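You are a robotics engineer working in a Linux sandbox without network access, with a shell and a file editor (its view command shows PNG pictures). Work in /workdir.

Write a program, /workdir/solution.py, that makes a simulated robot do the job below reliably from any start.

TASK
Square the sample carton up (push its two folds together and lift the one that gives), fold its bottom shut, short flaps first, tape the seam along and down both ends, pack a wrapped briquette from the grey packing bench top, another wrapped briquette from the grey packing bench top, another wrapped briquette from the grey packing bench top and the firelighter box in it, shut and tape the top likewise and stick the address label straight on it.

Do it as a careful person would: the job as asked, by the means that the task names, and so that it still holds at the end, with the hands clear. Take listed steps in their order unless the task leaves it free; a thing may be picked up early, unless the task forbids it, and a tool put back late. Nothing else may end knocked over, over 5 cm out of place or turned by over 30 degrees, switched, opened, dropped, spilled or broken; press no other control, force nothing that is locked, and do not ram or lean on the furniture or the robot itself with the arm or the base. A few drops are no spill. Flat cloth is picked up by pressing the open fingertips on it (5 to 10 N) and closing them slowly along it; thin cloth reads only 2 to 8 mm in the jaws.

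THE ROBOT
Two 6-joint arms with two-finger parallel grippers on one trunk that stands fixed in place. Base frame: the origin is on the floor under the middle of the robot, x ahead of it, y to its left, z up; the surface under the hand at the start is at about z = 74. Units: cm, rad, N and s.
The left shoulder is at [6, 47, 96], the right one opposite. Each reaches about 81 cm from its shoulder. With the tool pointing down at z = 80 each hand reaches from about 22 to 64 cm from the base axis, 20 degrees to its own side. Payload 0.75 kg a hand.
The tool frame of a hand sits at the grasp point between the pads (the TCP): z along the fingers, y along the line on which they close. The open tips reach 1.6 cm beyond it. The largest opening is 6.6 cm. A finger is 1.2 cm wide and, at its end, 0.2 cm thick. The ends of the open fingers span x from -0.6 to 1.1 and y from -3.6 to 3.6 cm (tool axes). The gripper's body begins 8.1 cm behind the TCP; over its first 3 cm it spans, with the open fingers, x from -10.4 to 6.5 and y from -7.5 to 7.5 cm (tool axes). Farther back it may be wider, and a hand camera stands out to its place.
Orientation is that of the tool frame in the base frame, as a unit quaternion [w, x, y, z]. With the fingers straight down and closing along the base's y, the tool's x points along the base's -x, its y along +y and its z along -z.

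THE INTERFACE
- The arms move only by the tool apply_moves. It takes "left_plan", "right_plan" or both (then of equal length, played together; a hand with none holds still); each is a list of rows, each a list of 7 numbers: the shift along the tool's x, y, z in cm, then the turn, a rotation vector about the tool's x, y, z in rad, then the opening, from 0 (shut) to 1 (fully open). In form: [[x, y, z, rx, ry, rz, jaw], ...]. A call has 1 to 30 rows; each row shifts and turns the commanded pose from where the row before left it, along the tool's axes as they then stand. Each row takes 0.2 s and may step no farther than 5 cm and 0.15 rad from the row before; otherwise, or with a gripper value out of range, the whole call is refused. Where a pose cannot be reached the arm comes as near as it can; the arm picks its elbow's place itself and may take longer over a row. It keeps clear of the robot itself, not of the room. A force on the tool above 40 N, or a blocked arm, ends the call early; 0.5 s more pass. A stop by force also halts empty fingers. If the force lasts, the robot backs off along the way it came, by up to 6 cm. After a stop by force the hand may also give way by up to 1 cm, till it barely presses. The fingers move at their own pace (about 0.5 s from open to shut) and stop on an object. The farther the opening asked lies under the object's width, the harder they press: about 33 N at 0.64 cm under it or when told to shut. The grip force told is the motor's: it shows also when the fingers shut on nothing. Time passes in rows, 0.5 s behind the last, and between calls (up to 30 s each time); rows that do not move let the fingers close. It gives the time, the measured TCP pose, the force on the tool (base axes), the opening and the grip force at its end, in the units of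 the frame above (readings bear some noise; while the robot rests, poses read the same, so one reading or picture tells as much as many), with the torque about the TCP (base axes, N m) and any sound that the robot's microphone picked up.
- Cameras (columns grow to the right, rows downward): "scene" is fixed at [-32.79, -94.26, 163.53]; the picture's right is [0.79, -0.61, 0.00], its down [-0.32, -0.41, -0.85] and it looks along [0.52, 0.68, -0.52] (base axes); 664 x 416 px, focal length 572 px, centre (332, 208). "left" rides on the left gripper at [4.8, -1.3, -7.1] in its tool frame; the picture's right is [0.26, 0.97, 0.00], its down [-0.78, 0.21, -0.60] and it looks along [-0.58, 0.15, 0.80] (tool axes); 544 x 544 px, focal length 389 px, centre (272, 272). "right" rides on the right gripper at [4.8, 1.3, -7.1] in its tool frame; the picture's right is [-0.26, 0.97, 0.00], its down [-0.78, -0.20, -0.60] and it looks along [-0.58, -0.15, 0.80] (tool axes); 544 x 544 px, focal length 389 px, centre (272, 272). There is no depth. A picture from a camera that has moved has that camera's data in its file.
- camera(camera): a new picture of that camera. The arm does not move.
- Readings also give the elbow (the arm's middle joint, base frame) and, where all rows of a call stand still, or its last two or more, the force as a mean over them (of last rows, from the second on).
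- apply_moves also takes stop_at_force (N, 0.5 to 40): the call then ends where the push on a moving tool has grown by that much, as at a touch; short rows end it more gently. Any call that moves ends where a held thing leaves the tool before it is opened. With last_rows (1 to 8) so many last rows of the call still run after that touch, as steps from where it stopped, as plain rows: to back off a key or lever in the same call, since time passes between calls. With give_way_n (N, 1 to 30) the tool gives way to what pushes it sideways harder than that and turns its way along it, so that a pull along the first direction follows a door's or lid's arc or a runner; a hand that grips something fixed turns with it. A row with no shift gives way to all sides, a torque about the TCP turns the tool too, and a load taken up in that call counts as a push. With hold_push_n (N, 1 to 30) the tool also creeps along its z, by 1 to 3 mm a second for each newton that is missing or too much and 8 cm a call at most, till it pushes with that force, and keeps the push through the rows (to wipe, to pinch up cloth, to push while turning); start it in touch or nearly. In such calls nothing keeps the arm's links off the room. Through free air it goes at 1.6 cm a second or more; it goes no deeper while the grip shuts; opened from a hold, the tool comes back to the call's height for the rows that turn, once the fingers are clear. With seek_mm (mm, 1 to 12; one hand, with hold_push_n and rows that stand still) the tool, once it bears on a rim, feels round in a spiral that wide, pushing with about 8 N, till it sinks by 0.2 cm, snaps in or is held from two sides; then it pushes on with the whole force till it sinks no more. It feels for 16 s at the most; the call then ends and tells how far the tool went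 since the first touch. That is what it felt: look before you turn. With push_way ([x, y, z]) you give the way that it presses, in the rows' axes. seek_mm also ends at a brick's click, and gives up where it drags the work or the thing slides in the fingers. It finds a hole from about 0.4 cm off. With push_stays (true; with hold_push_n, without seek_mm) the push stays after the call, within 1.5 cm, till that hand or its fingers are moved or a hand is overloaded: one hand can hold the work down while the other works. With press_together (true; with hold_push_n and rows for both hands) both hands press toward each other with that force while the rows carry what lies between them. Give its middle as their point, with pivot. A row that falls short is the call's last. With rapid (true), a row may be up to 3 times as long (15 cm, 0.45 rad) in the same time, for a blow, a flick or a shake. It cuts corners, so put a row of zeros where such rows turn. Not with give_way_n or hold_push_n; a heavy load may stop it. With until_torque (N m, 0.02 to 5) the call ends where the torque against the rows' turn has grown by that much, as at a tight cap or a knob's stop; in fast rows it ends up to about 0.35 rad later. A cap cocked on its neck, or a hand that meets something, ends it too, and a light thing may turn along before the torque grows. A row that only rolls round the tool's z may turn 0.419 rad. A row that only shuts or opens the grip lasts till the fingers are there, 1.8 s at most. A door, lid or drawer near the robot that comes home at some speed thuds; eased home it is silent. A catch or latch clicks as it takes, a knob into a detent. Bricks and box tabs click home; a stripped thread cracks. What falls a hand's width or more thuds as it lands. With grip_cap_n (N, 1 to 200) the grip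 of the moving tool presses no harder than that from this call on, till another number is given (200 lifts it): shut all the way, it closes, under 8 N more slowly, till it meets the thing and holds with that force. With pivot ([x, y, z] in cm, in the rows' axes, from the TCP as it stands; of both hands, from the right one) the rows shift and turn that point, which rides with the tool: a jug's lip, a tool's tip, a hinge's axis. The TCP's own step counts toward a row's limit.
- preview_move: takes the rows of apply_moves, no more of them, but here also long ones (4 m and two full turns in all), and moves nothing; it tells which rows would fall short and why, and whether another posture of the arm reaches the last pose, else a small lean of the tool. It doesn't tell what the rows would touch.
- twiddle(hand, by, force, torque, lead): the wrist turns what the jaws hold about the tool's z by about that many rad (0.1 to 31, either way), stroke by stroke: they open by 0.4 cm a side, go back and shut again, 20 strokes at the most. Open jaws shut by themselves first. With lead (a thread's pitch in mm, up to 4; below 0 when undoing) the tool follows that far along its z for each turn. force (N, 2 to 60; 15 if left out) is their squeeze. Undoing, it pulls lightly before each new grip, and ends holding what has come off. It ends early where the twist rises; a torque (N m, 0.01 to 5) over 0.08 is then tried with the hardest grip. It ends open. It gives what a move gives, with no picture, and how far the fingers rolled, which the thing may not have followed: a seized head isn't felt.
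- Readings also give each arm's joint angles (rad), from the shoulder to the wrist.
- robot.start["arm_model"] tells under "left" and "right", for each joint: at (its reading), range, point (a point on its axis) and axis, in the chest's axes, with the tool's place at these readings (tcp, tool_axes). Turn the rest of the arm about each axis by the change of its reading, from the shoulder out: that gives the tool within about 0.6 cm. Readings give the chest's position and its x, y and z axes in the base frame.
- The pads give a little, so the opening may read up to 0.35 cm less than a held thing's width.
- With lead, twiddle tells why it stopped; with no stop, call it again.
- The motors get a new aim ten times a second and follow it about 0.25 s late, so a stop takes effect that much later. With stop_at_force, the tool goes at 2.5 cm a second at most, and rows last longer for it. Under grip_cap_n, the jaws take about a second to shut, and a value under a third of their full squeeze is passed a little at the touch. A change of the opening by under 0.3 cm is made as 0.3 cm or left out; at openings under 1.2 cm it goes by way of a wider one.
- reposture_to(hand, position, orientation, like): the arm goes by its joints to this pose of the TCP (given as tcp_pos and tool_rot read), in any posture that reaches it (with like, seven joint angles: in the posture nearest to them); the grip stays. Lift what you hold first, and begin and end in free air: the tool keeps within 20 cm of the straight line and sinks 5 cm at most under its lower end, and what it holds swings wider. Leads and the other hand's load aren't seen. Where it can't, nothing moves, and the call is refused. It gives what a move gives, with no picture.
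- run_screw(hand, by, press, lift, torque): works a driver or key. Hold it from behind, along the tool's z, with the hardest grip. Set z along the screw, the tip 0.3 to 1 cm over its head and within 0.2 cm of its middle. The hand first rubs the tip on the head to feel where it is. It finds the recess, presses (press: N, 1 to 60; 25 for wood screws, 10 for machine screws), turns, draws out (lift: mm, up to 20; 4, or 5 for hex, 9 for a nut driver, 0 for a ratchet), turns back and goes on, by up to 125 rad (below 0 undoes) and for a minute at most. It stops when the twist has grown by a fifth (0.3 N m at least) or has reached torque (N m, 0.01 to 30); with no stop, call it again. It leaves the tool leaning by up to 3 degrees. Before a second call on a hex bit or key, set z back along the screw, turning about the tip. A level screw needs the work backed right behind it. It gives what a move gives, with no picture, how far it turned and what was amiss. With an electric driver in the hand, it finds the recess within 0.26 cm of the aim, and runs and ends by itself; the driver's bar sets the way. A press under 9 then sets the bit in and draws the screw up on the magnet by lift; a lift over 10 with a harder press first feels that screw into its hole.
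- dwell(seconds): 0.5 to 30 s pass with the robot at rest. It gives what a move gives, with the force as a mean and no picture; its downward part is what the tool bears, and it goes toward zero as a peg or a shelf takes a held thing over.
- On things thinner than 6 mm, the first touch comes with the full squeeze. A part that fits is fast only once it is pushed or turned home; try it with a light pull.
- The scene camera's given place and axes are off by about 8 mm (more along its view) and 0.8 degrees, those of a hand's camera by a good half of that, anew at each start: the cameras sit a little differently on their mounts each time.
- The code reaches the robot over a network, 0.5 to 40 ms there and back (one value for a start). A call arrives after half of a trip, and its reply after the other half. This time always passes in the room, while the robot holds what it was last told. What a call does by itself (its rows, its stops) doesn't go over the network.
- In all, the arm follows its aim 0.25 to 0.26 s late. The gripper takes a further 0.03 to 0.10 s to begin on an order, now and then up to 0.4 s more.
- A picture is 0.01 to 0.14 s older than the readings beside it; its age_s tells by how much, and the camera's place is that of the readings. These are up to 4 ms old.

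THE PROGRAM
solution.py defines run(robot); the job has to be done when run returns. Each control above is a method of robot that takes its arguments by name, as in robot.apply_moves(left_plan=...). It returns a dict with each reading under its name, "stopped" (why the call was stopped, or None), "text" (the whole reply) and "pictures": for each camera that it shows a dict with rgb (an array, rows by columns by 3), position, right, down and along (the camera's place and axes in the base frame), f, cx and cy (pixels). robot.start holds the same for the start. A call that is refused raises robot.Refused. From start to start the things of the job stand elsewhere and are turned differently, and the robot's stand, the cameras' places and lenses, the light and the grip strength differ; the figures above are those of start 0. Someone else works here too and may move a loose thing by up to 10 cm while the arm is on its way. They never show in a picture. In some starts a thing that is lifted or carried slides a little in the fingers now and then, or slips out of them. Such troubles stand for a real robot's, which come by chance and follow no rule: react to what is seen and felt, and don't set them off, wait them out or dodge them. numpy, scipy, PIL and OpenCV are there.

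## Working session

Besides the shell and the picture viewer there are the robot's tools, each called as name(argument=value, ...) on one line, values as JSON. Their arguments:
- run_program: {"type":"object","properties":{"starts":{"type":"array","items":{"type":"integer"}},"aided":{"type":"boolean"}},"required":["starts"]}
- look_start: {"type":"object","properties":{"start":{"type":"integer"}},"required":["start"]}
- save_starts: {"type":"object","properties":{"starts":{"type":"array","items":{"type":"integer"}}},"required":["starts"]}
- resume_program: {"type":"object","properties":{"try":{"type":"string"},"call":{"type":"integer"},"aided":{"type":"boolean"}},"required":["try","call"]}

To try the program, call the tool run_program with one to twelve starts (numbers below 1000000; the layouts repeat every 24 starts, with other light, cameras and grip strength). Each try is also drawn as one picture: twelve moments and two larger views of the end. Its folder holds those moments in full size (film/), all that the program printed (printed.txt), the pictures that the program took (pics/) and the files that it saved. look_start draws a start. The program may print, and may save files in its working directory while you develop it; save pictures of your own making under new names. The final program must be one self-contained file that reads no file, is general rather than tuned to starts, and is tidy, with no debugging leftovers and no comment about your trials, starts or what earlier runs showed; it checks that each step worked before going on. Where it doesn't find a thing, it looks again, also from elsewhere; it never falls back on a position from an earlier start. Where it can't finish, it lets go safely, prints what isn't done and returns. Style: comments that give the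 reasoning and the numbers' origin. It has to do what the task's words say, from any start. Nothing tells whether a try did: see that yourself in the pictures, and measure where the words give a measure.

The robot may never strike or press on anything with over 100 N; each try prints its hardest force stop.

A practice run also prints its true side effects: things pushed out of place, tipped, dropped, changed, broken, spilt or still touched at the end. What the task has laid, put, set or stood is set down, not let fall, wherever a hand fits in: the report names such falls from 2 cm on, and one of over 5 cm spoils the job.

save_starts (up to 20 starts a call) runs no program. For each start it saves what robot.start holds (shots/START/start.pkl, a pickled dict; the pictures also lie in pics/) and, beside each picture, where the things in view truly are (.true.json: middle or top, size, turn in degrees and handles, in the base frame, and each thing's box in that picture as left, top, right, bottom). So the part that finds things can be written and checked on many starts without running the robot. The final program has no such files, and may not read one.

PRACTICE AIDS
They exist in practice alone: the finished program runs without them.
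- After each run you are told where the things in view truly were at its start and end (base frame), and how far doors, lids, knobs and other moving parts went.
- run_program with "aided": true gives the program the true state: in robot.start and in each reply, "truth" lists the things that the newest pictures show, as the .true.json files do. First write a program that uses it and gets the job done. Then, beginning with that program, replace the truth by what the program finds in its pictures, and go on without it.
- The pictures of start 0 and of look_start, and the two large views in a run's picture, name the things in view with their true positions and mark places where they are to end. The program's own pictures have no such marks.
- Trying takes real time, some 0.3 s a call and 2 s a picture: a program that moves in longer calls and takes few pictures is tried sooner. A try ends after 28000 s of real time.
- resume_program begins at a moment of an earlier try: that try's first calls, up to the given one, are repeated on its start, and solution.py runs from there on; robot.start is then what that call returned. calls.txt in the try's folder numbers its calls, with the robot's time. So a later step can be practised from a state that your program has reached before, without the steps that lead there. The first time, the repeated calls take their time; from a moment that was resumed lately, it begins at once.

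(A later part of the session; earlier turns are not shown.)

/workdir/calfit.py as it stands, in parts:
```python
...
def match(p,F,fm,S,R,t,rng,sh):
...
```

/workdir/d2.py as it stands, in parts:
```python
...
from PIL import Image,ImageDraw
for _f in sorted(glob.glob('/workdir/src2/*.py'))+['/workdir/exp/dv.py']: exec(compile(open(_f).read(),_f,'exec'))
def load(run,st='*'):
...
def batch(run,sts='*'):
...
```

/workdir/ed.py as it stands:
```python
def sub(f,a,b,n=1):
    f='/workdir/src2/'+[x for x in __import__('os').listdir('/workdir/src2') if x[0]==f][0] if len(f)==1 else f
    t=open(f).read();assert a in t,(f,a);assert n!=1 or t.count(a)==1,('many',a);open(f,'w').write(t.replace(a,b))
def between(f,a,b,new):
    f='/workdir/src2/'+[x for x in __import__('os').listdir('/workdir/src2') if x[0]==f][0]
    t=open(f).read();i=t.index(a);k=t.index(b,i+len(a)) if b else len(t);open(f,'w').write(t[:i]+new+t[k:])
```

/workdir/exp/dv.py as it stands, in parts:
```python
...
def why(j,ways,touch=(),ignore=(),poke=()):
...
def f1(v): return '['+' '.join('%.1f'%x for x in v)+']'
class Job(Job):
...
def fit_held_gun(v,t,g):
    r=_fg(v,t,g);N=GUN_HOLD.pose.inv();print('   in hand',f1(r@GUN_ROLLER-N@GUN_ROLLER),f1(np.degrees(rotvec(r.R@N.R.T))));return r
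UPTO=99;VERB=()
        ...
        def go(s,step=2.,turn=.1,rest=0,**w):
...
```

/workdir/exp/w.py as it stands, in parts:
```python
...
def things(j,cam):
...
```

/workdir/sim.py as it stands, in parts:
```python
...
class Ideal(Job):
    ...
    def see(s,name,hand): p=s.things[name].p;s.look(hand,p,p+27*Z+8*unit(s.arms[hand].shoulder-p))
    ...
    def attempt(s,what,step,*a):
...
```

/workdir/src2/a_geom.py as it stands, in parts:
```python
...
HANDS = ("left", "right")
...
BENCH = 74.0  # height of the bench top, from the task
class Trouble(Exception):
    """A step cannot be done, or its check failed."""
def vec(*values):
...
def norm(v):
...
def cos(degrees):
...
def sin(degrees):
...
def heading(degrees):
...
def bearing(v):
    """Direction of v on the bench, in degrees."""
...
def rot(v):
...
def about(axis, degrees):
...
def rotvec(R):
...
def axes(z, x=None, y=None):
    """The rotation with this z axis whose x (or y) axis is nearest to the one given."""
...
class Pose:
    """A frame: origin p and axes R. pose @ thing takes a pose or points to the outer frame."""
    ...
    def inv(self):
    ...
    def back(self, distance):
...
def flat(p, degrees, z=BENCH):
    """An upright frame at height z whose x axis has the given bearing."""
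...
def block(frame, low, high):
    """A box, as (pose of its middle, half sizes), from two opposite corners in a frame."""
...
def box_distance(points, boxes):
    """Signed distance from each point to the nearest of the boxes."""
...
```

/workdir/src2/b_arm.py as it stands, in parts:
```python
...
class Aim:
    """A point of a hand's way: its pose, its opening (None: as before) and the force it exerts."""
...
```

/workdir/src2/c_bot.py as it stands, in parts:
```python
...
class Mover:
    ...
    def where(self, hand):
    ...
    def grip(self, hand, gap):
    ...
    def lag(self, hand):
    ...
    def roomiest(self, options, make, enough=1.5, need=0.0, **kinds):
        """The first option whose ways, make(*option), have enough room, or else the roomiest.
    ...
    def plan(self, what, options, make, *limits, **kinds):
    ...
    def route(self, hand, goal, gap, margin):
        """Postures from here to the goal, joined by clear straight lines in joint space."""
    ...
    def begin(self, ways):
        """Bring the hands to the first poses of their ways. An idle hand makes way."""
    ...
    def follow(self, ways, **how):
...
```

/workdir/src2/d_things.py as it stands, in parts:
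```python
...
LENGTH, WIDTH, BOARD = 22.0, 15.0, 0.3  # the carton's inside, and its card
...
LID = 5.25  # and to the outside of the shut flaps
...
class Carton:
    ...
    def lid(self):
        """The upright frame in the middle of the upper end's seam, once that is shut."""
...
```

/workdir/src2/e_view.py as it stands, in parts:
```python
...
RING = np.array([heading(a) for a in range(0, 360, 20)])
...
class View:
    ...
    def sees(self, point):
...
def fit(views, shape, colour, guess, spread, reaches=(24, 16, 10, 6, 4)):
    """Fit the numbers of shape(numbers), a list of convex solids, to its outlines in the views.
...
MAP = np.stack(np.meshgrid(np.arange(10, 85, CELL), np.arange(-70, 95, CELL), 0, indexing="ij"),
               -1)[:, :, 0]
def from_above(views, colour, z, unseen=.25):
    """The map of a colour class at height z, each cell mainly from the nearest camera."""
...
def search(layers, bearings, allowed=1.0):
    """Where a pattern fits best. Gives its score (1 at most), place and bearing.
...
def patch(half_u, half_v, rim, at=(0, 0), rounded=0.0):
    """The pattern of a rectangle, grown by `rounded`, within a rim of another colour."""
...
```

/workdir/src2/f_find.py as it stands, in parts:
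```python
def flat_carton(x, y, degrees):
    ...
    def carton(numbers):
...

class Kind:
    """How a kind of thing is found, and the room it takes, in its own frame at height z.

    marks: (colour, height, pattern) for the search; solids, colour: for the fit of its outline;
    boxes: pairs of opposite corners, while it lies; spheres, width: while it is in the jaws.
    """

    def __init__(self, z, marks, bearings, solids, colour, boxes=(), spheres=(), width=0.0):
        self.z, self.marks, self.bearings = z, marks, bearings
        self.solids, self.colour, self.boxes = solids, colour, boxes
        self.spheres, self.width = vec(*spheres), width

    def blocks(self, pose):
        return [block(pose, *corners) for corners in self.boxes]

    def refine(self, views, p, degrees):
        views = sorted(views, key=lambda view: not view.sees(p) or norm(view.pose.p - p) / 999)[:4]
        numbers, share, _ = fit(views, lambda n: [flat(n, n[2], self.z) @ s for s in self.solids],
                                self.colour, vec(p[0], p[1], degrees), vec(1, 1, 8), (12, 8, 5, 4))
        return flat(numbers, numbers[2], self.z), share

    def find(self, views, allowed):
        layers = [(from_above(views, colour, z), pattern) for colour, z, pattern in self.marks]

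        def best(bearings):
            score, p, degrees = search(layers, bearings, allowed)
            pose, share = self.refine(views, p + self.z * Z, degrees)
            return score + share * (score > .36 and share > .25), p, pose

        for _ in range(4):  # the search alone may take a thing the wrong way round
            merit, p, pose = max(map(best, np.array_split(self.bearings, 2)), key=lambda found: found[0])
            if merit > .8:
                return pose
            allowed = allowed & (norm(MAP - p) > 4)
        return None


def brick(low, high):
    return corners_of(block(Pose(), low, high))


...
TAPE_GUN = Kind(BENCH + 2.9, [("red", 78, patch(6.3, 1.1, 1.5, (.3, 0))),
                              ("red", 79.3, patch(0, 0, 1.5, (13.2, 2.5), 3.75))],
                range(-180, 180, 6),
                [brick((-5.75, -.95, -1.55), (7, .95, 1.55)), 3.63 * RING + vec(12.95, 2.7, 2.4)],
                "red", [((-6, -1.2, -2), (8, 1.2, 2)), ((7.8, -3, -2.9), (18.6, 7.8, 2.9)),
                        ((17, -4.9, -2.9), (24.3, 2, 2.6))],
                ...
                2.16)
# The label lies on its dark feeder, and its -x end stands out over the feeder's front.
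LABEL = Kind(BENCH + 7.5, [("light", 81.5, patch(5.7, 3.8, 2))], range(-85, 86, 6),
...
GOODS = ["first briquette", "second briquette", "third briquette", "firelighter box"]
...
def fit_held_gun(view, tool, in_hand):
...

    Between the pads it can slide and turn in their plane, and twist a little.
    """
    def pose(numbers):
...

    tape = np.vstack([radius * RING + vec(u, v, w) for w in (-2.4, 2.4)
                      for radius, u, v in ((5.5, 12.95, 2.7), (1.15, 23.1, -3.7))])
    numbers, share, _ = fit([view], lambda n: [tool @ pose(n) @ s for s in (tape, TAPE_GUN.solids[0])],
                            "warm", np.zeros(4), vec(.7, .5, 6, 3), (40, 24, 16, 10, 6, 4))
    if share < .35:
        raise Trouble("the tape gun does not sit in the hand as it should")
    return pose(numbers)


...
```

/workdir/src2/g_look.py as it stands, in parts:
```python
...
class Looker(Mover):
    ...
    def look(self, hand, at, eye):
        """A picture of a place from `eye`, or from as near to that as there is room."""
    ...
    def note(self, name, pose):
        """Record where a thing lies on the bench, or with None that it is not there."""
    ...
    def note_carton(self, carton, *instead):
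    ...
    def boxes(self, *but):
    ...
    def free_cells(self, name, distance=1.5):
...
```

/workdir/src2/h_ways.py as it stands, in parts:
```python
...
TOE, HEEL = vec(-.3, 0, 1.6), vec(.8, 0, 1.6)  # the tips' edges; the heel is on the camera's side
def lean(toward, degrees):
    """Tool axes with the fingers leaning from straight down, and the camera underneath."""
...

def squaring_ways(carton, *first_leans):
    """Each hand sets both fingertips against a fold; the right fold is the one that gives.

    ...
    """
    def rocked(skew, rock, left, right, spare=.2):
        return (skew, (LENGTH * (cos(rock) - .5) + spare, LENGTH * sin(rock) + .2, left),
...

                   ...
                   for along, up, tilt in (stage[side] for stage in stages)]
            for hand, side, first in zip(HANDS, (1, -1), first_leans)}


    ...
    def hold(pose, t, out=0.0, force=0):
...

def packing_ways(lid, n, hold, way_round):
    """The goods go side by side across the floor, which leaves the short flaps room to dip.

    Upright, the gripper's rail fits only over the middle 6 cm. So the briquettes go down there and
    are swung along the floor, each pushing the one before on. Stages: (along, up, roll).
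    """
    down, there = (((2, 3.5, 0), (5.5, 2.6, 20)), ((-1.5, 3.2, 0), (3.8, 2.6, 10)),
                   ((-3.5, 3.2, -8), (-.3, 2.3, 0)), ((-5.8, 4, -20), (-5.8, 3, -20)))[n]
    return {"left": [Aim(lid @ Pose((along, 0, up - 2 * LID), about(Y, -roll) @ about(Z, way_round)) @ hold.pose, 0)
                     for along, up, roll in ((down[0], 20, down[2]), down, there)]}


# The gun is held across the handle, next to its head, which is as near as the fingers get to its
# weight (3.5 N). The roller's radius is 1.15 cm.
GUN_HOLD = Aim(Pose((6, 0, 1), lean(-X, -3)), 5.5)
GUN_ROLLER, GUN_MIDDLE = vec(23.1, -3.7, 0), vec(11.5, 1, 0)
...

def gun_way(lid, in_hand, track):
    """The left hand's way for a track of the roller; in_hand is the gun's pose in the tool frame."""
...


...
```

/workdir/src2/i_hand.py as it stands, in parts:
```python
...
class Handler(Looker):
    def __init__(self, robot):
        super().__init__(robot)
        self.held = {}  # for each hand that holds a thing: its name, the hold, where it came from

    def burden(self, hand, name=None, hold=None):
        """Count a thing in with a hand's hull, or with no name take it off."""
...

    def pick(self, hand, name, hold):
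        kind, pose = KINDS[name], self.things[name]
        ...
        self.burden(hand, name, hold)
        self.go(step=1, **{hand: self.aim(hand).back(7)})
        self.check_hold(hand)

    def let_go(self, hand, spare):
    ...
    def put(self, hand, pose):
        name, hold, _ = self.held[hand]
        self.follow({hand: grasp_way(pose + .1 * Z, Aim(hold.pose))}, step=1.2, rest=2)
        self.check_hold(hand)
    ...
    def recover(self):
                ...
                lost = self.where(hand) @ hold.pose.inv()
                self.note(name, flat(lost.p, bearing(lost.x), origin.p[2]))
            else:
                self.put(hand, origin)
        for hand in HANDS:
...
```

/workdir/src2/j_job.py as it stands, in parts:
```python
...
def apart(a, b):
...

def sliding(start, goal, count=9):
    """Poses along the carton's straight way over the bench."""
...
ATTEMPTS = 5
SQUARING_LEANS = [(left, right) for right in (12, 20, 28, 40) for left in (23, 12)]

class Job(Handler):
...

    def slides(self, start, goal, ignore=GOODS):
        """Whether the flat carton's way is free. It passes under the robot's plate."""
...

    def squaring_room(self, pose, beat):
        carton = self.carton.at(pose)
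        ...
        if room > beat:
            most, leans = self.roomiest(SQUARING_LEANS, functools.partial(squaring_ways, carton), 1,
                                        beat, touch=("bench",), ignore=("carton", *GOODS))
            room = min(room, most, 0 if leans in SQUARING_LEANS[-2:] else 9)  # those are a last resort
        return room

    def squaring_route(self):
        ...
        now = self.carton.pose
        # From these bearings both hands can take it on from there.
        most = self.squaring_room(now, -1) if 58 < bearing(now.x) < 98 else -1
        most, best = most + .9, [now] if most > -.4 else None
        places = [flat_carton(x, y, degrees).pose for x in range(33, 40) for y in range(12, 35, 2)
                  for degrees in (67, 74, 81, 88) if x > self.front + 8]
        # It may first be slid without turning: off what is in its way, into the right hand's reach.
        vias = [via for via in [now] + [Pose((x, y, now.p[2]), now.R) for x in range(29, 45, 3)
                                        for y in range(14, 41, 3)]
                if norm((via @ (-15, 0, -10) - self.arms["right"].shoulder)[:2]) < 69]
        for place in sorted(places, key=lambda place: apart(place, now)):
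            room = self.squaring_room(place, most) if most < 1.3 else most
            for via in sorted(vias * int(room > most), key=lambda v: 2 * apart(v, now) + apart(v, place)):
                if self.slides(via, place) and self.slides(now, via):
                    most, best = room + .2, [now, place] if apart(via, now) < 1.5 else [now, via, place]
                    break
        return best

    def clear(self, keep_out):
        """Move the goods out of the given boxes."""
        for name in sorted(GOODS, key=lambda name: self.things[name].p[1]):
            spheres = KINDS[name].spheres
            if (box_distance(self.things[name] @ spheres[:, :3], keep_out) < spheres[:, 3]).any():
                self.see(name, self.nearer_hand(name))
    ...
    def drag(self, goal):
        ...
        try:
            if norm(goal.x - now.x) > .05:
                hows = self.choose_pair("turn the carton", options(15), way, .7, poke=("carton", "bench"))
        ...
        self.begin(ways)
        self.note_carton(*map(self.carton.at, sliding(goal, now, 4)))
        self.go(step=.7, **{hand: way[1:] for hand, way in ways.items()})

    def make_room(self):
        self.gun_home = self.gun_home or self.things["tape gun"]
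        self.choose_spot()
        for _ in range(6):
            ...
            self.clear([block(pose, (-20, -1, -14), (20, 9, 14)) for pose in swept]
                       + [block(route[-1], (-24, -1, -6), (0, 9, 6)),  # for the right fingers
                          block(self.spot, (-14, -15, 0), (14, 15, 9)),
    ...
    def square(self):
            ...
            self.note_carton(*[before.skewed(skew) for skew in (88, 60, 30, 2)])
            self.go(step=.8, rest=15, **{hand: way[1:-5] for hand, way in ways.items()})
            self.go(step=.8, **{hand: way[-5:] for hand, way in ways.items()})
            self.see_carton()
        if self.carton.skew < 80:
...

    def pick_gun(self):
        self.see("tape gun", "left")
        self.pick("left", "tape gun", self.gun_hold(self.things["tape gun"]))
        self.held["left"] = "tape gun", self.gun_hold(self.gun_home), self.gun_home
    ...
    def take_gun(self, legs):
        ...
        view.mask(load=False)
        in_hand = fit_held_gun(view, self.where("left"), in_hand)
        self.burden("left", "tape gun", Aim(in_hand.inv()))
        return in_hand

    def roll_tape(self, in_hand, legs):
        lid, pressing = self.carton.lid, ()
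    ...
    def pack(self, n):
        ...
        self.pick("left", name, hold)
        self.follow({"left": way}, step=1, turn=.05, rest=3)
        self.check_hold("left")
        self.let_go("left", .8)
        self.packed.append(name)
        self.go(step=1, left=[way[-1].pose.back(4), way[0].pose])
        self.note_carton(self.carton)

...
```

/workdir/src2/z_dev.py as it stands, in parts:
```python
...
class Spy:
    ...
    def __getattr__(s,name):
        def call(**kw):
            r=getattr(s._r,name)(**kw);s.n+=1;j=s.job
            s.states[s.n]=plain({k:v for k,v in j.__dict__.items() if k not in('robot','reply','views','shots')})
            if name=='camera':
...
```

View /workdir/tmp/a.png

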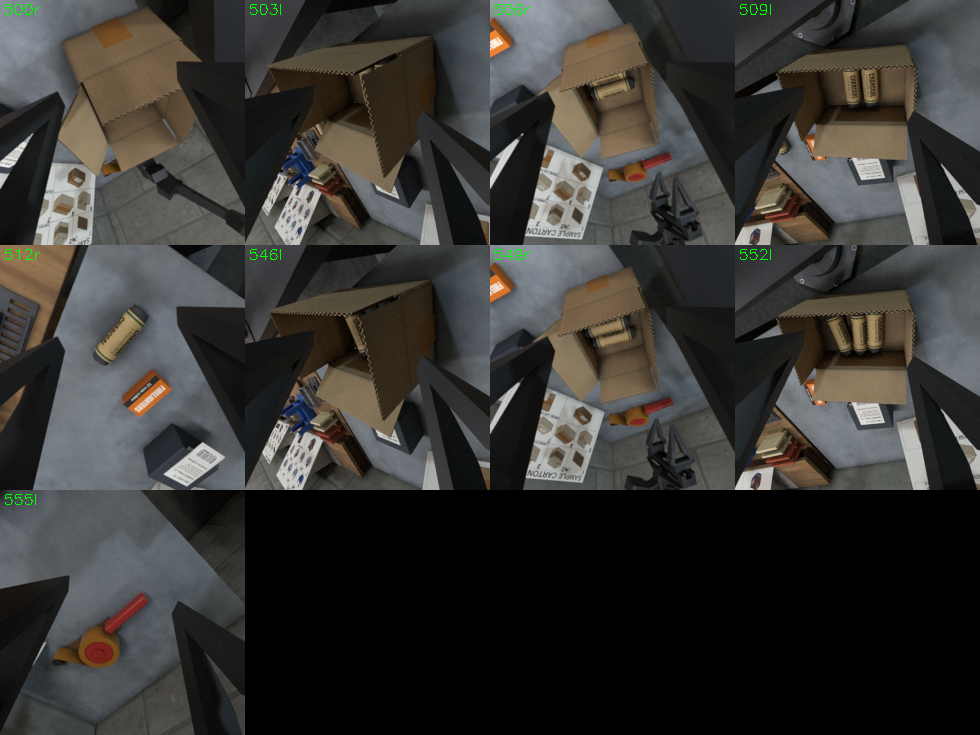

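```bash
cd /workdir && cat > tmp/pkall.py <<'E'
exec(open('/workdir/d2.py').read())
import re
for run in map(int,sys.argv[1:]):
  for st,P in batch(run):
    o=st;prev=None
    for k in (8,9,10,11,12):
        L=[(p,S) for p,S in P if S['k']==k]
        if len(L)<3: break
        C=unplain(L[min(4,len(L)-1) if 0 else [i for i,(p,S) in enumerate(L) if i>1 and (i>3 or norm(unplain(S['carton']).pose.p-unplain(L[0][1]['carton']).pose.p)>0)][0]][1]['carton'])
        if prev:
            G={}
            for p,S in L[:2]:
                for t in p['truth'] or []:
                    q=C.lid.inv()@t.get('centre',(0,0,0))
                    if ('briq' in t['name'] or 'firel' in t['name']) and abs(q[0])<11 and abs(q[1])<7: G[round(q[0],1)]='%.1f,%.1f'%(q[0],q[1])+('b' if 'fire' in t['name'] else '')
            o+=' | s%.1f '%((C.pose.p-prev.pose.p)@C.pose.x)+' '.join(G[g] for g in sorted(G)[::-1])
        prev=unplain(L[-1][1]['carton'])
    if '|' in o: print(o)
E
./py tmp/pkall.py 78 81; ./py lg.py 81:117 438-443 l | cut -c1-90;  ./py lg.py 81:117 481-486 l | cut -c1-90
```

```text
74 | s-0.6 5.9,-0.7 | s-0.4 7.8,-1.1 3.8,-1.1 | s1.7 2.4,-0.4 -2.1,-0.8 | s0.1 4.3,-0.3 0.4,-0.6 -5.9,-0.5b
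78 | s0.0 5.3,-0.5 | s0.7 7.5,-0.3 2.8,-0.8 | s1.4 7.5,-0.4 2.8,-0.7 -1.6,-0.5 | s-0.0 7.8,-0.3 3.7,-0.7 -0.1,-0.1 -7.0,-0.5b
79 | s0.0 4.7,-0.3 | s0.1 8.2,-0.0 3.7,0.3 | s0.0 8.5,-0.0 4.6,0.4 -0.7,-0.4 | s-0.0 8.5,-0.0 4.6,0.4 0.3,-0.2 -6.3,0.5b
81 | s0.0 4.6,-1.5 | s0.9 7.3,-1.3 2.4,-1.2 | s-1.1 9.9,-0.8 5.2,-0.3 0.8,-0.1 | s0.1 7.5,-1.2 3.7,-0.9 -0.2,-0.5 -6.5,-0.4b
86 | s-0.0 4.9,-0.7 | s0.1 8.1,-0.5 2.5,-0.9 | s1.7 8.1,-0.5 2.5,-0.8 -2.0,-1.3 | s0.1 8.1,-0.5 3.8,-0.7 -0.1,-0.8 -6.6,-0.1b
87 | s1.6 2.5,0.1 | s-1.7 9.2,0.2 5.0,0.4 | s1.3 6.3,0.3 2.5,0.5 -2.2,0.1 | s0.2 6.6,0.4 2.8,0.6 -0.9,0.3 -7.3,0.3b
89 | s-0.0 4.7,-0.6 | s1.1 6.9,-0.4 2.3,0.3 | s-1.5 9.7,-0.7 5.3,0.3 0.8,-0.2 | s0.0 7.4,-0.4 3.7,0.4 -0.4,0.1 -6.9,0.3b
90 | s0.0 5.0,-0.9 | s0.1 8.1,-0.7 1.9,-0.5 | s1.8 8.0,-0.7 2.7,-0.4 -2.0,-0.5 | s0.0 8.0,-0.6 3.9,-0.4 -0.1,-0.3 -6.7,-0.8b
93 | s1.7 2.5,-0.2 | s-1.7 8.9,0.8 5.0,-0.3 | s1.0 6.4,0.1 2.5,-0.9 -2.1,-0.0 | s-0.0 9.0,0.1 4.1,-0.9 -0.3,0.3 -6.8,0.1b
94 | s-0.0 5.3,-1.4 | s1.0 7.7,-1.2 2.8,-1.0 | s-1.3 10.7,-1.0 6.0,-0.6 1.4,0.0 | s0.0 8.1,-1.2 4.2,-0.9 0.4,-0.1 -5.8,-0.5b
100 | s0.0 4.9,-1.6 | s0.8 7.3,-1.4 2.6,-0.9 | s1.1 7.3,-1.3 2.5,-0.8 -1.9,-1.4 | s0.1 7.5,-1.3 3.5,-0.7 -0.5,-1.0 -7.1,-0.2b
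103 | s1.6 2.6,0.1 | s-1.6 8.8,0.6 4.8,0.0 | s1.4 6.8,0.4 2.6,-0.4 -2.2,-0.3 | s0.3 7.9,0.4 4.0,-0.3 -0.1,0.1 -6.7,-0.1b
104 | s0.0 4.8,-0.3 | s0.1 8.0,-0.2 0.6,0.3 | s1.2 7.9,-0.2 2.4,0.6 -2.1,-0.6 | s0.2 7.9,-0.2 3.3,0.7 -0.5,-0.4 -6.8,0.5b
110 | s-0.0 4.7,-0.8 | s0.9 7.2,-0.6 2.5,-0.3 | s-1.1 9.8,-0.1 5.2,0.3 0.6,0.4 | s0.0 3.8,-0.3 0.1,-0.1 -6.2,-0.0b
116 | s0.1 4.4,0.6 | s0.4 7.7,0.5 2.2,0.6 | s1.6 7.6,0.6 2.3,0.9 -2.3,0.5 | s0.0 7.5,0.5 3.7,1.0 -0.1,0.8 -6.5,1.2b
117 | s-0.1 4.6,0.5 | s-0.0 7.1,-0.1 2.4,-0.2
96 | s-0.2 5.7,0.5 | s-0.2 7.6,-0.2 3.9,-1.0 | s0.8 7.1,0.2 2.1,0.7 -1.6,-1.7 | s0.0 7.9,0.3 4.1,0.9 0.4,-1.4 -6.1,-0.4b
97 | s-0.0 4.6,-0.8 | s0.0 8.3,-0.8 1.7,-0.3 | s1.6 8.3,-0.7 2.4,-0.3 -2.2,-0.1 | s0.2 8.2,-0.8 3.9,-0.3 0.0,0.2 -6.4,-0.0b
99 | s1.5 2.7,-0.7 | s-1.6 9.3,-0.6 5.3,0.1 | s1.6 6.9,-0.3 3.0,0.4 -1.6,-1.1 | s0.4 9.0,-0.1 4.1,0.4 0.3,-0.8 -6.3,-0.2b
#438 app | l [15.5 -22.8 -9.1] d[0.0 -0.3 0.4] P[0 0 0] F[-0 3 2] g3.6  
#439 app | l [16.9 -20.9 -2.5] d[-0.0 0.2 -0.5] P[0 0 0] F[1 -5 -3] g3.6  
#440 app | l [2.0 -3.2 9.0] d[-0.0 0.1 -0.3] P[0 0 0] F[-1 -4 -1] g3.6  
#441 app | l [5.7 -3.2 -8.3] d[-0.5 -0.2 0.3] P[0 0 0] F[-1 3 5] g3.6  
#442 app | l [5.7 -3.2 -8.3] d[-0.6 -0.2 0.3] P[0 0 0] F[-0 -1 -1] g4.4  
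#443 app | l [2.0 -3.2 9.0] d[-0.1 0.1 -0.2] P[0 0 0] F[-0 -1 -2] g4.4  
#481 app | l [-21.0 -11.7 -9.1] d[-0.0 0.0 0.3] P[0 0 0] F[5 6 2] g3.6  
#482 app | l [-22.4 -10.6 -2.3] d[-0.0 0.2 -0.8] P[0 0 0] F[-1 -1 -3] g3.6  
#483 app | l [-1.5 -2.1 9.0] d[0.0 -0.0 -0.2] P[0 0 0] F[-2 -4 -1] g3.6  
#484 app | l [3.9 -2.1 -8.4] d[-0.3 0.1 0.0] P[0 0 0] F[-2 -1 1] g3.6  
#485 app | l [3.9 -2.1 -8.4] d[-0.2 0.1 0.0] P[0 0 0] F[-1 -0 3] g4.4  
#486 app | l [-1.5 -2.1 9.0] d[0.0 0.0 -0.1] P[0 0 0] F[-0 -1 -3] g4.4  
```

```bash
cd /workdir && python3 - <<'E'
from ed import *
# --- squaring
between('h','def squaring_ways(','    def rocked','''def squaring_ways(carton, right_lean):
    """Each hand sets both fingertips against a fold; the right fold is the one that gives.

    The fingers taper by 20 degrees. Leaning by more, the left ones bear on the lower layer of card
    and leave the upper one free to rise. The creases keep only a little over half of a bend, so
    the carton is then rocked onto its lower crease and pushed on to its stop at 135 degrees.
    Each stage is the skew, then (along, up, lean) for each hand.
    """
''')
sub('h','zip(HANDS, (1, -1), first_leans)','zip(HANDS, (1, -1), (24, right_lean))')
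sub('j','SQUARING_LEANS = [(left, right) for right in (12, 20, 28, 40) for left in (23, 12)]','SQUARING_LEANS = [(12,), (20,), (28,), (40,)]  # the flatter, the farther the right hand reaches')
sub('j','''            most, leans = self.roomiest(SQUARING_LEANS, functools.partial(squaring_ways, carton), 1,
                                        beat, touch=("bench",), ignore=("carton", *GOODS))
            room = min(room, most, 0 if leans in SQUARING_LEANS[-2:] else 9)  # those are a last resort
''','''            most, how = self.roomiest(SQUARING_LEANS, functools.partial(squaring_ways, carton), 1,
                                      beat, touch=("bench",), ignore=("carton", *GOODS))
            room = min(room, most, 0 if how == SQUARING_LEANS[-1] else 9)  # that is a last resort
''')
between('j','        # From these bearings both hands','    def clear(','''        # From these bearings both hands can take it on from there.
        bearings = [b for b in (bearing(now.x), 67, 74, 81, 88) if 58 < b < 98]
        room = self.squaring_room(now, -1) if bearing(now.x) in bearings else -1
        most, best = (room + .9, [now]) if room > -.4 else (-.3, None)
        places = [flat_carton(*place).pose for place in itertools.product(
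            range(max(33, int(self.front) + 9), 40), range(11, 35), bearings)]
        # Before it is turned it may be slid off what is in its way, into the right hand's reach.
        vias = [now] + [Pose((x, y, now.p[2]), now.R) for x in range(29, 45, 3) for y in range(14, 41, 3)]
        vias = [via for via in vias if norm((via @ (-15, 0, -10) - self.arms["right"].shoulder)[:2]) < 69]
        for place in sorted(places, key=lambda place: apart(place, now)):
            if most >= 1.3:
                break
            if self.flat_room([place])[0] < .8 or (room := self.squaring_room(place, most)) <= most:
                continue
            for via in sorted(vias if turns(now, place) else [now],
                              key=lambda via: 2 * apart(via, now) + apart(via, place)):
                if self.slides(via, place) and self.slides(now, via):
                    most, best = room + .2, [now, place] if apart(via, now) < 1.5 else [now, via, place]
                    break
        return best

''')
between('j','    def slides(','    def squaring_room','''    def flat_room(self, poses):
        """The room round the flat carton at each pose. It passes under the robot's plate."""
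        points = vec(*itertools.product(np.linspace(-18.5, 18.5, 11), [0], np.linspace(-12.7, 12.7, 9)))
        return box_distance(np.array([pose @ points for pose in poses]),
                            self.boxes("carton", "robot", *GOODS)).min(1)

    def slides(self, start, goal):
        room = self.flat_room(sliding(start, goal))
        return room.min() > min(room[0] - .1, .8)

''')
sub('j','def sliding(','''def turns(start, goal):
    return norm(goal.x - start.x) > .05


def sliding(''')
sub('j','if norm(goal.x - now.x) > .05:','if turns(now, goal):')
sub('j','''        self.note_carton(*map(self.carton.at, sliding(goal, now, 4)))
        self.go(step=.7, **{hand: way[1:] for hand, way in ways.items()})
''','''        self.note_carton(*map(self.carton.at, sliding(goal, now, 4)))
        self.go(step=.7, **{hand: way[1:-3] for hand, way in ways.items()})
        # The soft arms stop short; aiming beyond by as much again brings them there.
        self.go(step=.7, **{hand: [Aim(way[-4].pose + np.clip(self.lag(hand), -1, 1) * vec(1.5, 1.5, 0), 0,
                                       way[-4].push[:3])] * 3 + way[-3:] for hand, way in ways.items()})
''')
sub('j','''            self.go(step=.8, rest=15, **{hand: way[1:-5] for hand, way in ways.items()})
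            self.go(step=.8, **{hand: way[-5:] for hand, way in ways.items()})
''','''            self.go(step=.8, **{hand: way[1:6] for hand, way in ways.items()})
            if norm(self.where("left") @ TOE - self.where("right") @ TOE) < LENGTH + WIDTH - .5:
                self.go(step=.8, rest=15, **{hand: way[6:-5] for hand, way in ways.items()})
                self.go(step=.8, **{hand: way[-5:] for hand, way in ways.items()})
            else:  # it has come up still flat, and is laid down again
                self.go(step=.8, **{hand: way[4::-1] for hand, way in ways.items()})
''')
# --- packing
between('h','def packing_ways(','\n\n# The gun is held','''def packing_ways(lid, n, hold, way_round):
    """The goods go side by side across the floor, which leaves the short flaps room to dip.

    Upright, the gripper's rail fits only over the middle 6 cm. So the two ends are filled first,
    with the hand rolled. Stages: (along, up from the bench, roll).
    """
    along, up, roll = ((7.8, 3.2, 33), (-7.8, 3.2, -33), (3.1, 2.6, 8), (-2.4, 2.3, -4))[n]
    part = .7 if n < 2 else 1
    stages = [(part * along, 20, part * roll), (part * along, up + 3.6, part * roll),
              *[(along, up + more, roll) for more in (2.4, 1.2, 0)]]
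    return {"left": [Aim(lid @ Pose((along, 0, up - 2 * LID), about(Y, -roll) @ about(Z, way_round)) @ hold.pose, 0)
                     for along, up, roll in stages]}
''')
sub('j','''        self.follow({"left": way}, step=1, turn=.05, rest=3)
        self.check_hold("left")
        self.let_go("left", .8)
        self.packed.append(name)
        self.go(step=1, left=[way[-1].pose.back(4), way[0].pose])
''','''        self.begin({"left": way})
        for aim in way[1:]:
            self.go(step=1, turn=.05, left=aim)
            if self.lag("left")[2] < -.7:  # it has come to rest on something that has rolled there
                break
        self.check_hold("left")
        self.packed.append(name)
        self.let_go("left", .8)
        self.go(step=1, left=[self.aim("left").back(4), way[0].pose])
''')
# --- lifting the gun
sub('i','''        self.go(step=1, **{hand: self.aim(hand).back(7)})
        self.check_hold(hand)
''','''        self.go(step=1, **{hand: self.lifting_way(name, now, hold)})
        self.check_hold(hand)
''')
sub('i','self.follow({hand: grasp_way(pose + .1 * Z, Aim(hold.pose))}, step=1.2, rest=2)','self.follow({hand: self.lifting_way(name, pose + .1 * Z, hold)[::-1]}, step=1.2, rest=2)')
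sub('i','''    def pick(self, hand''','''    def lifting_way(self, name, pose, hold):
        if name == "tape gun" and self.gun_swings:
            return self.plan("tip the tape gun", itertools.product((0, 3, 6), (20, 40, 0)),
                             lambda *how: {"left": tipping_way(pose, hold, *how)},
                             1, -1, touch=("bench",))["left"]
        return grasp_way(pose, Aim(hold.pose))[::-1]

    def pick(self, hand''')
sub('i','''where it came from
''','''where it came from
        self.gun_swings = False  # whether the grip has proved too weak to lift the gun level
''')
sub('h','def gun_way(','''def tipping_way(pose, hold, aside, turn):
    """Tip the lying gun up on its tape roll's rim (8.2 cm out, 2.4 cm down), and only then lift it.

    So its weight bears on one pad, instead of swinging it between the two.
    """
    way = []
    for t in np.linspace(0, 1, 7):
        rise = max(2.4 * cos(65 * t) + 8.2 * sin(65 * t) - 2.9, 0)
        way.append(Pose(pose.p + rise * Z - aside * t * Y,
                        about(Z, turn * t) @ pose.R @ about(X, -65 * t)) @ hold.pose)
    return way + [way[-1] + 8 * Z]


def gun_way(''')
sub('j','''        in_hand = fit_held_gun(view, self.where("left"), in_hand)
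''','''        in_hand = fit_held_gun(view, self.where("left"), in_hand)
        if not in_hand:
            self.gun_swings = True
            raise Trouble("the tape gun has turned in the fingers")
''')
sub('f','''    if share < .35:
        raise Trouble("the tape gun does not sit in the hand as it should")
    return pose(numbers)
''','''    return pose(numbers) if share > .35 and abs(numbers[2]) < 12 else None
''')
sub('f','''    Between the pads it can slide and turn in their plane, and twist a little.
''','''    Between the pads it can slide and turn in their plane, and twist a little. Gives None if it has
    turned too far.
''')
sub('/workdir/exp/dv.py',"N=GUN_HOLD.pose.inv();print('   in hand'","N=GUN_HOLD.pose.inv();r and print('   in hand'")
E
cat simall; python3 --version; sed -i 's/ 70 71/ 70 71 86 90 105/' simall; (bash simall | grep -E "####|FAIL|END|NO ROOM|Error|drag|slow" | sed 's/END.*/ok/' | paste -sd' ' | sed 's/####/\n/g; s/  */ /g') 2>&1 | cut -c1-220
```

```text
(./py sim.py 24 25 26 27 28 53 30 31 56 33 58 > tmp/o1 2>&1 &  ./py sim.py 59 60 61 39 64 65 67 44 69 70 71 > tmp/o2 2>&1; wait); cat tmp/o1 tmp/o2 | grep -Ev "\] \[30 (0|-1|-2) "
Python 3.13.15

 start 24 drag [41 38 119] [29 35 119] drag [29 35 119] [34 28 88] slow make room 11 ok 
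 start 25 drag [34 23 52] [39 22 67] ok 
 start 26 drag [37 16 55] [37 16 67] ok 
 start 27 drag [40 23 102] [36 19 88] ok 
 start 28 drag [36 19 61] [35 19 74] slow make room 9 ok 
 start 53 drag [33 21 102] [32 23 102] drag [32 23 102] [35 20 74] slow make room 9 ok 
 start 30 drag [32 14 127] [34 11 81] ok 
 start 31 drag [54 33 107] [32 29 107] drag [32 29 107] [35 28 88] NO ROOM square the carton [28] l/39: third briquette r37 s26 -0.7; r/39: FAIL square the carton there is no room to square the carton < attempt square pl
 start 56 drag [43 19 90] [33 19 88] slow make room 17 ok 
 start 33 drag [29 26 110] [29 29 110] drag [29 29 110] [33 31 81] slow make room 9 ok 
 start 58 slow make room 12 ok 
 start 59 drag [35 24 90] [33 23 88] slow make room 13 ok 
 start 60 drag [37 20 54] [38 23 54] drag [38 23 54] [38 22 67] ok 
 start 61 ok 
 start 39 drag [35 29 90] [36 29 74] slow make room 11 ok 
 start 64 drag [39 25 86] [36 26 86] ok 
 start 65 drag [38 21 98] [36 23 81] ok 
 start 67 ok 
 start 44 drag [31 22 64] [35 20 74] ok 
 start 69 drag [38 37 86] [34 29 86] ok 
 start 70 drag [34 29 90] [35 29 74] slow make room 10 ok 
 start 71 slow make room 11 ok 
 start 86 slow make room 11 ok 
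 start 90 slow make room 12 ok 
 start 105 drag [29 26 110] [29 29 110] drag [29 29 110] [33 31 81] slow make room 9 ok
```

```bash
cd /workdir && python3 - <<'E'
from ed import *
sub('j','block(route[-1], (-24, -1, -6), (0, 9, 6)),  # for the right fingers','block(route[-1], (-24, -1, -6), (28, 9, 6)),  # for the squaring hands')
between('f','class Kind:','\n\ndef brick','''class Kind:
    """How a kind of thing is found, and the room it takes, in its own frame at height z.

    marks: (colour, height, pattern) for the search; solids, colour: for the fit of its outline;
    boxes: pairs of opposite corners, while it lies; spheres, width: while it is in the jaws;
    tilt: its frame's turn out of the level.
    """

    def __init__(self, z, marks, bearings, solids, colour, boxes=(), spheres=(), width=0.0,
                 tilt=Pose()):
        self.z, self.marks, self.bearings, self.tilt = z, marks, bearings, tilt
        self.solids, self.colour, self.boxes = solids, colour, boxes
        self.spheres, self.width = vec(*spheres), width

    def blocks(self, pose):
        return [block(pose, *corners) for corners in self.boxes]

    def refine(self, views, p, degrees):
        def pose(numbers):
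            return flat(numbers, numbers[2], self.z) @ self.tilt

        views = sorted(views, key=lambda view: not view.sees(p) or norm(view.pose.p - p) / 999)[:4]
        numbers, share, _ = fit(views, lambda n: [pose(n) @ solid for solid in self.solids],
                                self.colour, vec(p[0], p[1], degrees), vec(1, 1, 8), (12, 8, 5, 4))
        return pose(numbers), share

    def likeliest(self, views, allowed):
        """The merit (2 at most) of the best match, the place where the search had it, and its pose."""
        layers = [(from_above(views, colour, z), pattern) for colour, z, pattern in self.marks]
        matches = []
        for bearings in np.array_split(self.bearings, 2):  # the search may have it end for end
            score, p, degrees = search(layers, bearings, allowed)
            pose, share = self.refine(views, p + self.z * Z, degrees)
            matches.append((score + share * (score > .36 and share > .25), p, pose))
        return max(matches, key=lambda match: match[0])

    def find(self, views, allowed):
        for _ in range(4):
            merit, p, pose = self.likeliest(views, allowed)
            if merit > .8:
                return pose
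            allowed = allowed & (norm(MAP - p) > 4)
        return None
''')
sub('f','''# The label lies on its dark''','''GUN_ROLL = np.vstack([5.5 * RING + vec(12.95, 2.7, w) for w in (-2.4, 2.4)])
GUN_SOLIDS = [np.vstack([GUN_ROLL] + [1.15 * RING + vec(23.1, -3.7, w) for w in (-2.4, 2.4)]),
              TAPE_GUN.solids[0]]  # the tape from the roll to the roller, and the handle


def resting(gun):
    """A pose of the gun, raised or lowered till it touches the bench."""
    return gun + (BENCH - (gun @ np.vstack(GUN_SOLIDS + [(13, 2, -2.9)]))[:, 2].min()) * Z


def fallen_gun(roll, pitch):
    """The gun as it may lie after a fall: on either side, or on edge with its handle's end down."""
    tilt = Pose(R=about(Y, -pitch) @ about(X, roll))
    z, tape = resting(tilt).p[2], tilt @ GUN_ROLL
    marks = [("red", z + 1, patch(6, 1.3, 1.5)),
             ("warm", z + tape[:, 2].mean() + 2, patch(*.45 * np.ptp(tape, 0)[:2], 2, tape.mean(0)))]
    return Kind(z, marks, range(-180, 180, 6), GUN_SOLIDS, "warm", tilt=tilt)


FALLEN_GUNS = [fallen_gun(0, 0), fallen_gun(90, 7), fallen_gun(180, 0), fallen_gun(-90, 22)]
# The label lies on its dark''')
between('f','    tape = np.vstack([radius * RING','                            "warm", np.zeros(4)','''    numbers, share, _ = fit([view], lambda n: [tool @ pose(n) @ solid for solid in GUN_SOLIDS],
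''')
between('h','def tipping_way(','def gun_way(','''def tipping_way(gun, hold, degrees, shift, turn):
    """Roll the gun about its handle while the bench bears its head, and slide and turn it."""
    level = rotvec(axes(gun.x * vec(1, 1, 0), x=Z) @ axes(gun.x, x=Z).T)
    return [resting(Pose(gun.p + t * shift,
                         about(Z, t * turn) @ rot(t * level) @ gun.R @ about(X, t * degrees))) @ hold.pose
            for t in np.linspace(0, 1, 7)]


''')
between('i','    def lifting_way','    def pick(self','''    def lifting_way(self, name, pose, hold):
        def tipped_first(aside, turn):  # so its weight bears on one pad, and cannot swing it
            way = tipping_way(pose, hold, -65, -aside * Y, turn)
            return {"left": way + [way[-1] + 8 * Z]}

        if name == "tape gun" and self.gun_swings:
            return self.plan("tip the tape gun", itertools.product((0, 3, 6), (20, 40, 0)),
                             tipped_first, 1, -1, touch=("bench",))["left"]
        return grasp_way(pose, Aim(hold.pose))[::-1]

''')
sub('i','''                self.note(name, flat(lost.p, bearing(lost.x), origin.p[2]))
''','''                self.note(name, flat(lost.p, bearing(lost.x), origin.p[2]))
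                self.gun_fell |= name == "tape gun"
''')
sub('i','''        self.gun_swings = False''','''        self.gun_fell = False
        self.gun_swings = False''')
sub('j','''    def pick_gun(self):
        self.see("tape gun", "left")
''','''    def roll_gun(self, gun):
        """Give the fallen gun a quarter turn toward its proper side. It settles the last bit itself."""
        home = self.gun_home

        def way(along, way_round, part, aside):
            hold = Aim(gun.inv() @ Pose(gun @ (along, 0, 0) + .7 * Z,
                                        lean(way_round * heading(bearing(gun.x)), 0)), 5)
            turn = (bearing(home.x) - bearing(gun.x) + 180) % 360 - 180
            rolling = tipping_way(gun, hold, 72 if gun.y[2] < -.5 else -72,
                                  part * (home.p - gun.p) + aside * Y, part * turn)
            return {"left": grasp_way(gun, hold) + rolling[1:] + [rolling[-1].back(6)]}

        ways = self.plan("roll the tape gun over", itertools.product((3, 0), (-1, 1), (1, .5, 0), (0, -4, 4)),
                         way, 1, -.5, ignore=("tape gun",), touch=("bench",))
        self.begin(ways)
        self.go(rest=2, left=ways["left"][1])
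        self.grip("left", 0)
        self.go(step=1, turn=.05, left=ways["left"][2:-1])
        self.grip("left", 5)
        self.go(step=1, left=ways["left"][-1])
        self.note("tape gun", ways["left"][-2] @ ways["left"][1].pose.inv() @ gun)

    def see_gun(self):
        for _ in range(4 * self.gun_fell):
            p = self.things["tape gun"] @ (7, 0, 0)
            views = [self.look("left", p, p + eye) for eye in ((-10, -8, 38), (-14, 8, 34))]
            merit, _, gun = max((kind.likeliest(views, self.free_cells("tape gun", 0))
                                 for kind in FALLEN_GUNS), key=lambda match: match[0])
            if merit < .8:
                break
            self.note("tape gun", gun)
            self.gun_fell = gun.z[2] < .5
            if not self.gun_fell:
                break
            self.roll_gun(gun)
        self.see("tape gun", "left")

    def pick_gun(self):
        self.see_gun()
''')
sub('j','''            self.see("tape gun", "left")
            if apart''','''            self.see_gun()
            if apart''')
E
cat > exp/o.py <<'E'
ATTEMPTS=2
_l=Kind.likeliest
def lk(s,v,a):
    r=_l(s,v,a)
    if s in FALLEN_GUNS: print('     kind',FALLEN_GUNS.index(s),'%.2f'%r[0],f1([*r[2]@vec(9.34,1.7,0),bearing(r[2].x)]),*[(t['centre'],t['yaw'],t.get('tilt')) for t in [JJ[0].robot.truth.get('red tape gun')] if t and s is FALLEN_GUNS[3]])
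    return r
Kind.likeliest=lk;JJ=[];Job.loud=2
def main(j):
    JJ.append(j);j.recover();j.attempt('gun',j.return_gun)
    for seq in ((72,),(-80,),(-80,-60),):
        for k,d in enumerate(seq):
            g=j.things['tape gun']
            if k:
                j.gun_fell=True;rg=j.roll_gun;j.roll_gun=lambda g:(_ for _ in ()).throw(Trouble('x'))
                with contextlib.suppress(Trouble): j.see_gun()
                del j.roll_gun;g=j.things['tape gun']
            hold=Aim(g.inv()@Pose(g@(3,0,0)+.7*Z,lean(-heading(bearing(g.x)),0)),5);w=tipping_way(g,hold,d,(6 if d>0 else -3)*Y,-30 if d>0 else 10);W={'left':grasp_way(g,hold)+w[1:]+[w[-1].back(6)]}
            print('tip',d,why(j,W,ignore=('tape gun',),touch=('bench',)))
            try: j.begin(W);j.go(rest=2,left=W['left'][1]);j.grip('left',0);j.go(step=1,turn=.05,left=w[1:]);j.grip('left',5);j.go(left=W['left'][-1])
            except Trouble as e: print(e);j.grip('left',5);j.recover()
        j.gun_fell=True;j.attempt('gun',j.return_gun)
E
sed -i 's/^            s.states\[s.n\]=plain({k:v for k,v in j.__dict__.items() if k not in(/&"roll_gun",/' src2/z_dev.py; ./m 81:104 291; ./py sim.py 31 | tail -2
```

```text
  #559 LABEL [0.0 3.0 0.0]
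END 565 114.9
```

resume_program(try="081_start104", call=291, aided=true)

```text
start 104: the program ran to its end; ended at 999 s after 162 calls; force stops 1, the hardest at 41 N; side effects: none; picture: runs/085_start104/film.png
truly, at the start (base frame, cm): wrapped briquette middle [27.1, -3.6, 75.9], turned -11.0 degrees; sample carton inside top [38.2, 26.5, 81.8], turned -90.0 degrees; wrapped briquette middle [32.7, -31.5, 75.9], turned -8.0 degrees; wrapped briquette middle [30.0, -14.3, 75.9], turned 30.0 degrees; firelighter box middle [38.2, -23.3, 75.5], turned 3.0 degrees; address label middle [42.7, -9.0, 81.5], turned -108.0 degrees; label feeder middle [45.1, -9.8, 77.7], turned -108.0 degrees; sample carton back bottom flap middle [33.9, 11.5, 75.1], turned to 0.0 degrees (shut 90.0, open 0.0); sample carton right bottom flap middle [34.3, 8.0, 74.4], turned to -0.0 degrees (shut 90.0, open 0.0); sample carton back wall middle [42.7, 11.5, 75.1], turned to 178.0 degrees (shut 90.0, open 0.0); sample carton right wall middle [42.8, 8.0, 74.4], turned to 2.0 degrees (shut 90.0, open 0.0); sample carton front bottom flap middle [33.8, 26.5, 74.2], turned to 0.0 degrees (shut 90.0, open 0.0); sample carton left bottom flap middle [34.2, 30.0, 74.8], turned to 0.0 degrees (shut 90.0, open 0.0); sample carton back top flap middle [51.6, 11.5, 75.1], turned to 0.0 degrees (shut 90.0, open 0.0); sample carton left wall middle [42.7, 30.0, 74.8], turned to 2.0 degrees (shut 90.0, open 0.0); sample carton front top flap middle [51.6, 26.5, 74.2], turned to 0.0 degrees (shut 90.0, open 0.0)
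truly, at the end (base frame, cm): sample carton middle [33.8, 9.3, 86.6], turned -129.0 degrees; wrapped briquette middle [51.0, -22.3, 75.9], turned 0.0 degrees; sample carton inside top [39.7, 4.4, 91.1], turned -129.0 degrees; wrapped briquette middle [32.7, -31.5, 75.9], turned -8.0 degrees; wrapped briquette middle [30.0, -14.3, 75.9], turned 30.0 degrees; firelighter box middle [38.2, -23.3, 75.5], turned 3.0 degrees; address label middle [43.8, -13.6, 81.5], turned -113.0 degrees; sample carton front bottom flap middle [36.8, 6.9, 91.7], turned to 90.3 degrees (shut 90.0, open 0.0); sample carton back bottom flap middle [42.3, 1.5, 91.7], turned to 90.4 degrees (shut 90.0, open 0.0); sample carton right bottom flap middle [35.0, -1.6, 90.9], turned to 96.1 degrees (shut 90.0, open 0.0); sample carton right wall middle [32.5, -4.5, 86.6], turned to 87.5 degrees (shut 90.0, open 0.0); sample carton front top flap middle [33.4, 9.6, 77.8], turned to -7.8 degrees (shut 90.0, open 0.0); sample carton right top flap middle [32.5, -4.5, 78.1], turned to 0.8 degrees (shut 90.0, open 0.0); red tape gun middle [38.7, 38.8, 76.7], turned 30.0 degrees; label feeder middle [46.4, -11.4, 77.7], turned -109.0 degrees; carton leaflet middle [72.3, 23.2, 87.3], turned -88.0 degrees
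truly, parts that move: sample carton back bottom flap turns from 90 (shut) to 0 (open) degrees: 0 at the start, -1.5 to 90.5 on the way, 90.4 at the end; sample carton right bottom flap turns from 90 (shut) to 0 (open) degrees: -0 at the start, -0 to 172 on the way, 96.1 at the end; sample carton back wall turns from 90 (shut) to 0 (open) degrees: 178 at the start, 45 to 178 on the way, 92.5 at the end; sample carton right wall turns from 90 (shut) to 0 (open) degrees: 2 at the start, 2 to 135 on the way, 87.5 at the end; sample carton front bottom flap turns from 90 (shut) to 0 (open) degrees: 0 at the start, -1.5 to 90.5 on the way, 90.3 at the end; sample carton left bottom flap turns from 90 (shut) to 0 (open) degrees: 0 at the start, 0 to 172 on the way, 96.3 at the end; sample carton back top flap turns from 90 (shut) to 0 (open) degrees: 0 at the start, -2.2 to 3.9 on the way, 0.3 at the end; sample carton left wall turns from 90 (shut) to 0 (open) degrees: 2 at the start, 2 to 135 on the way, 87.5 at the end
```

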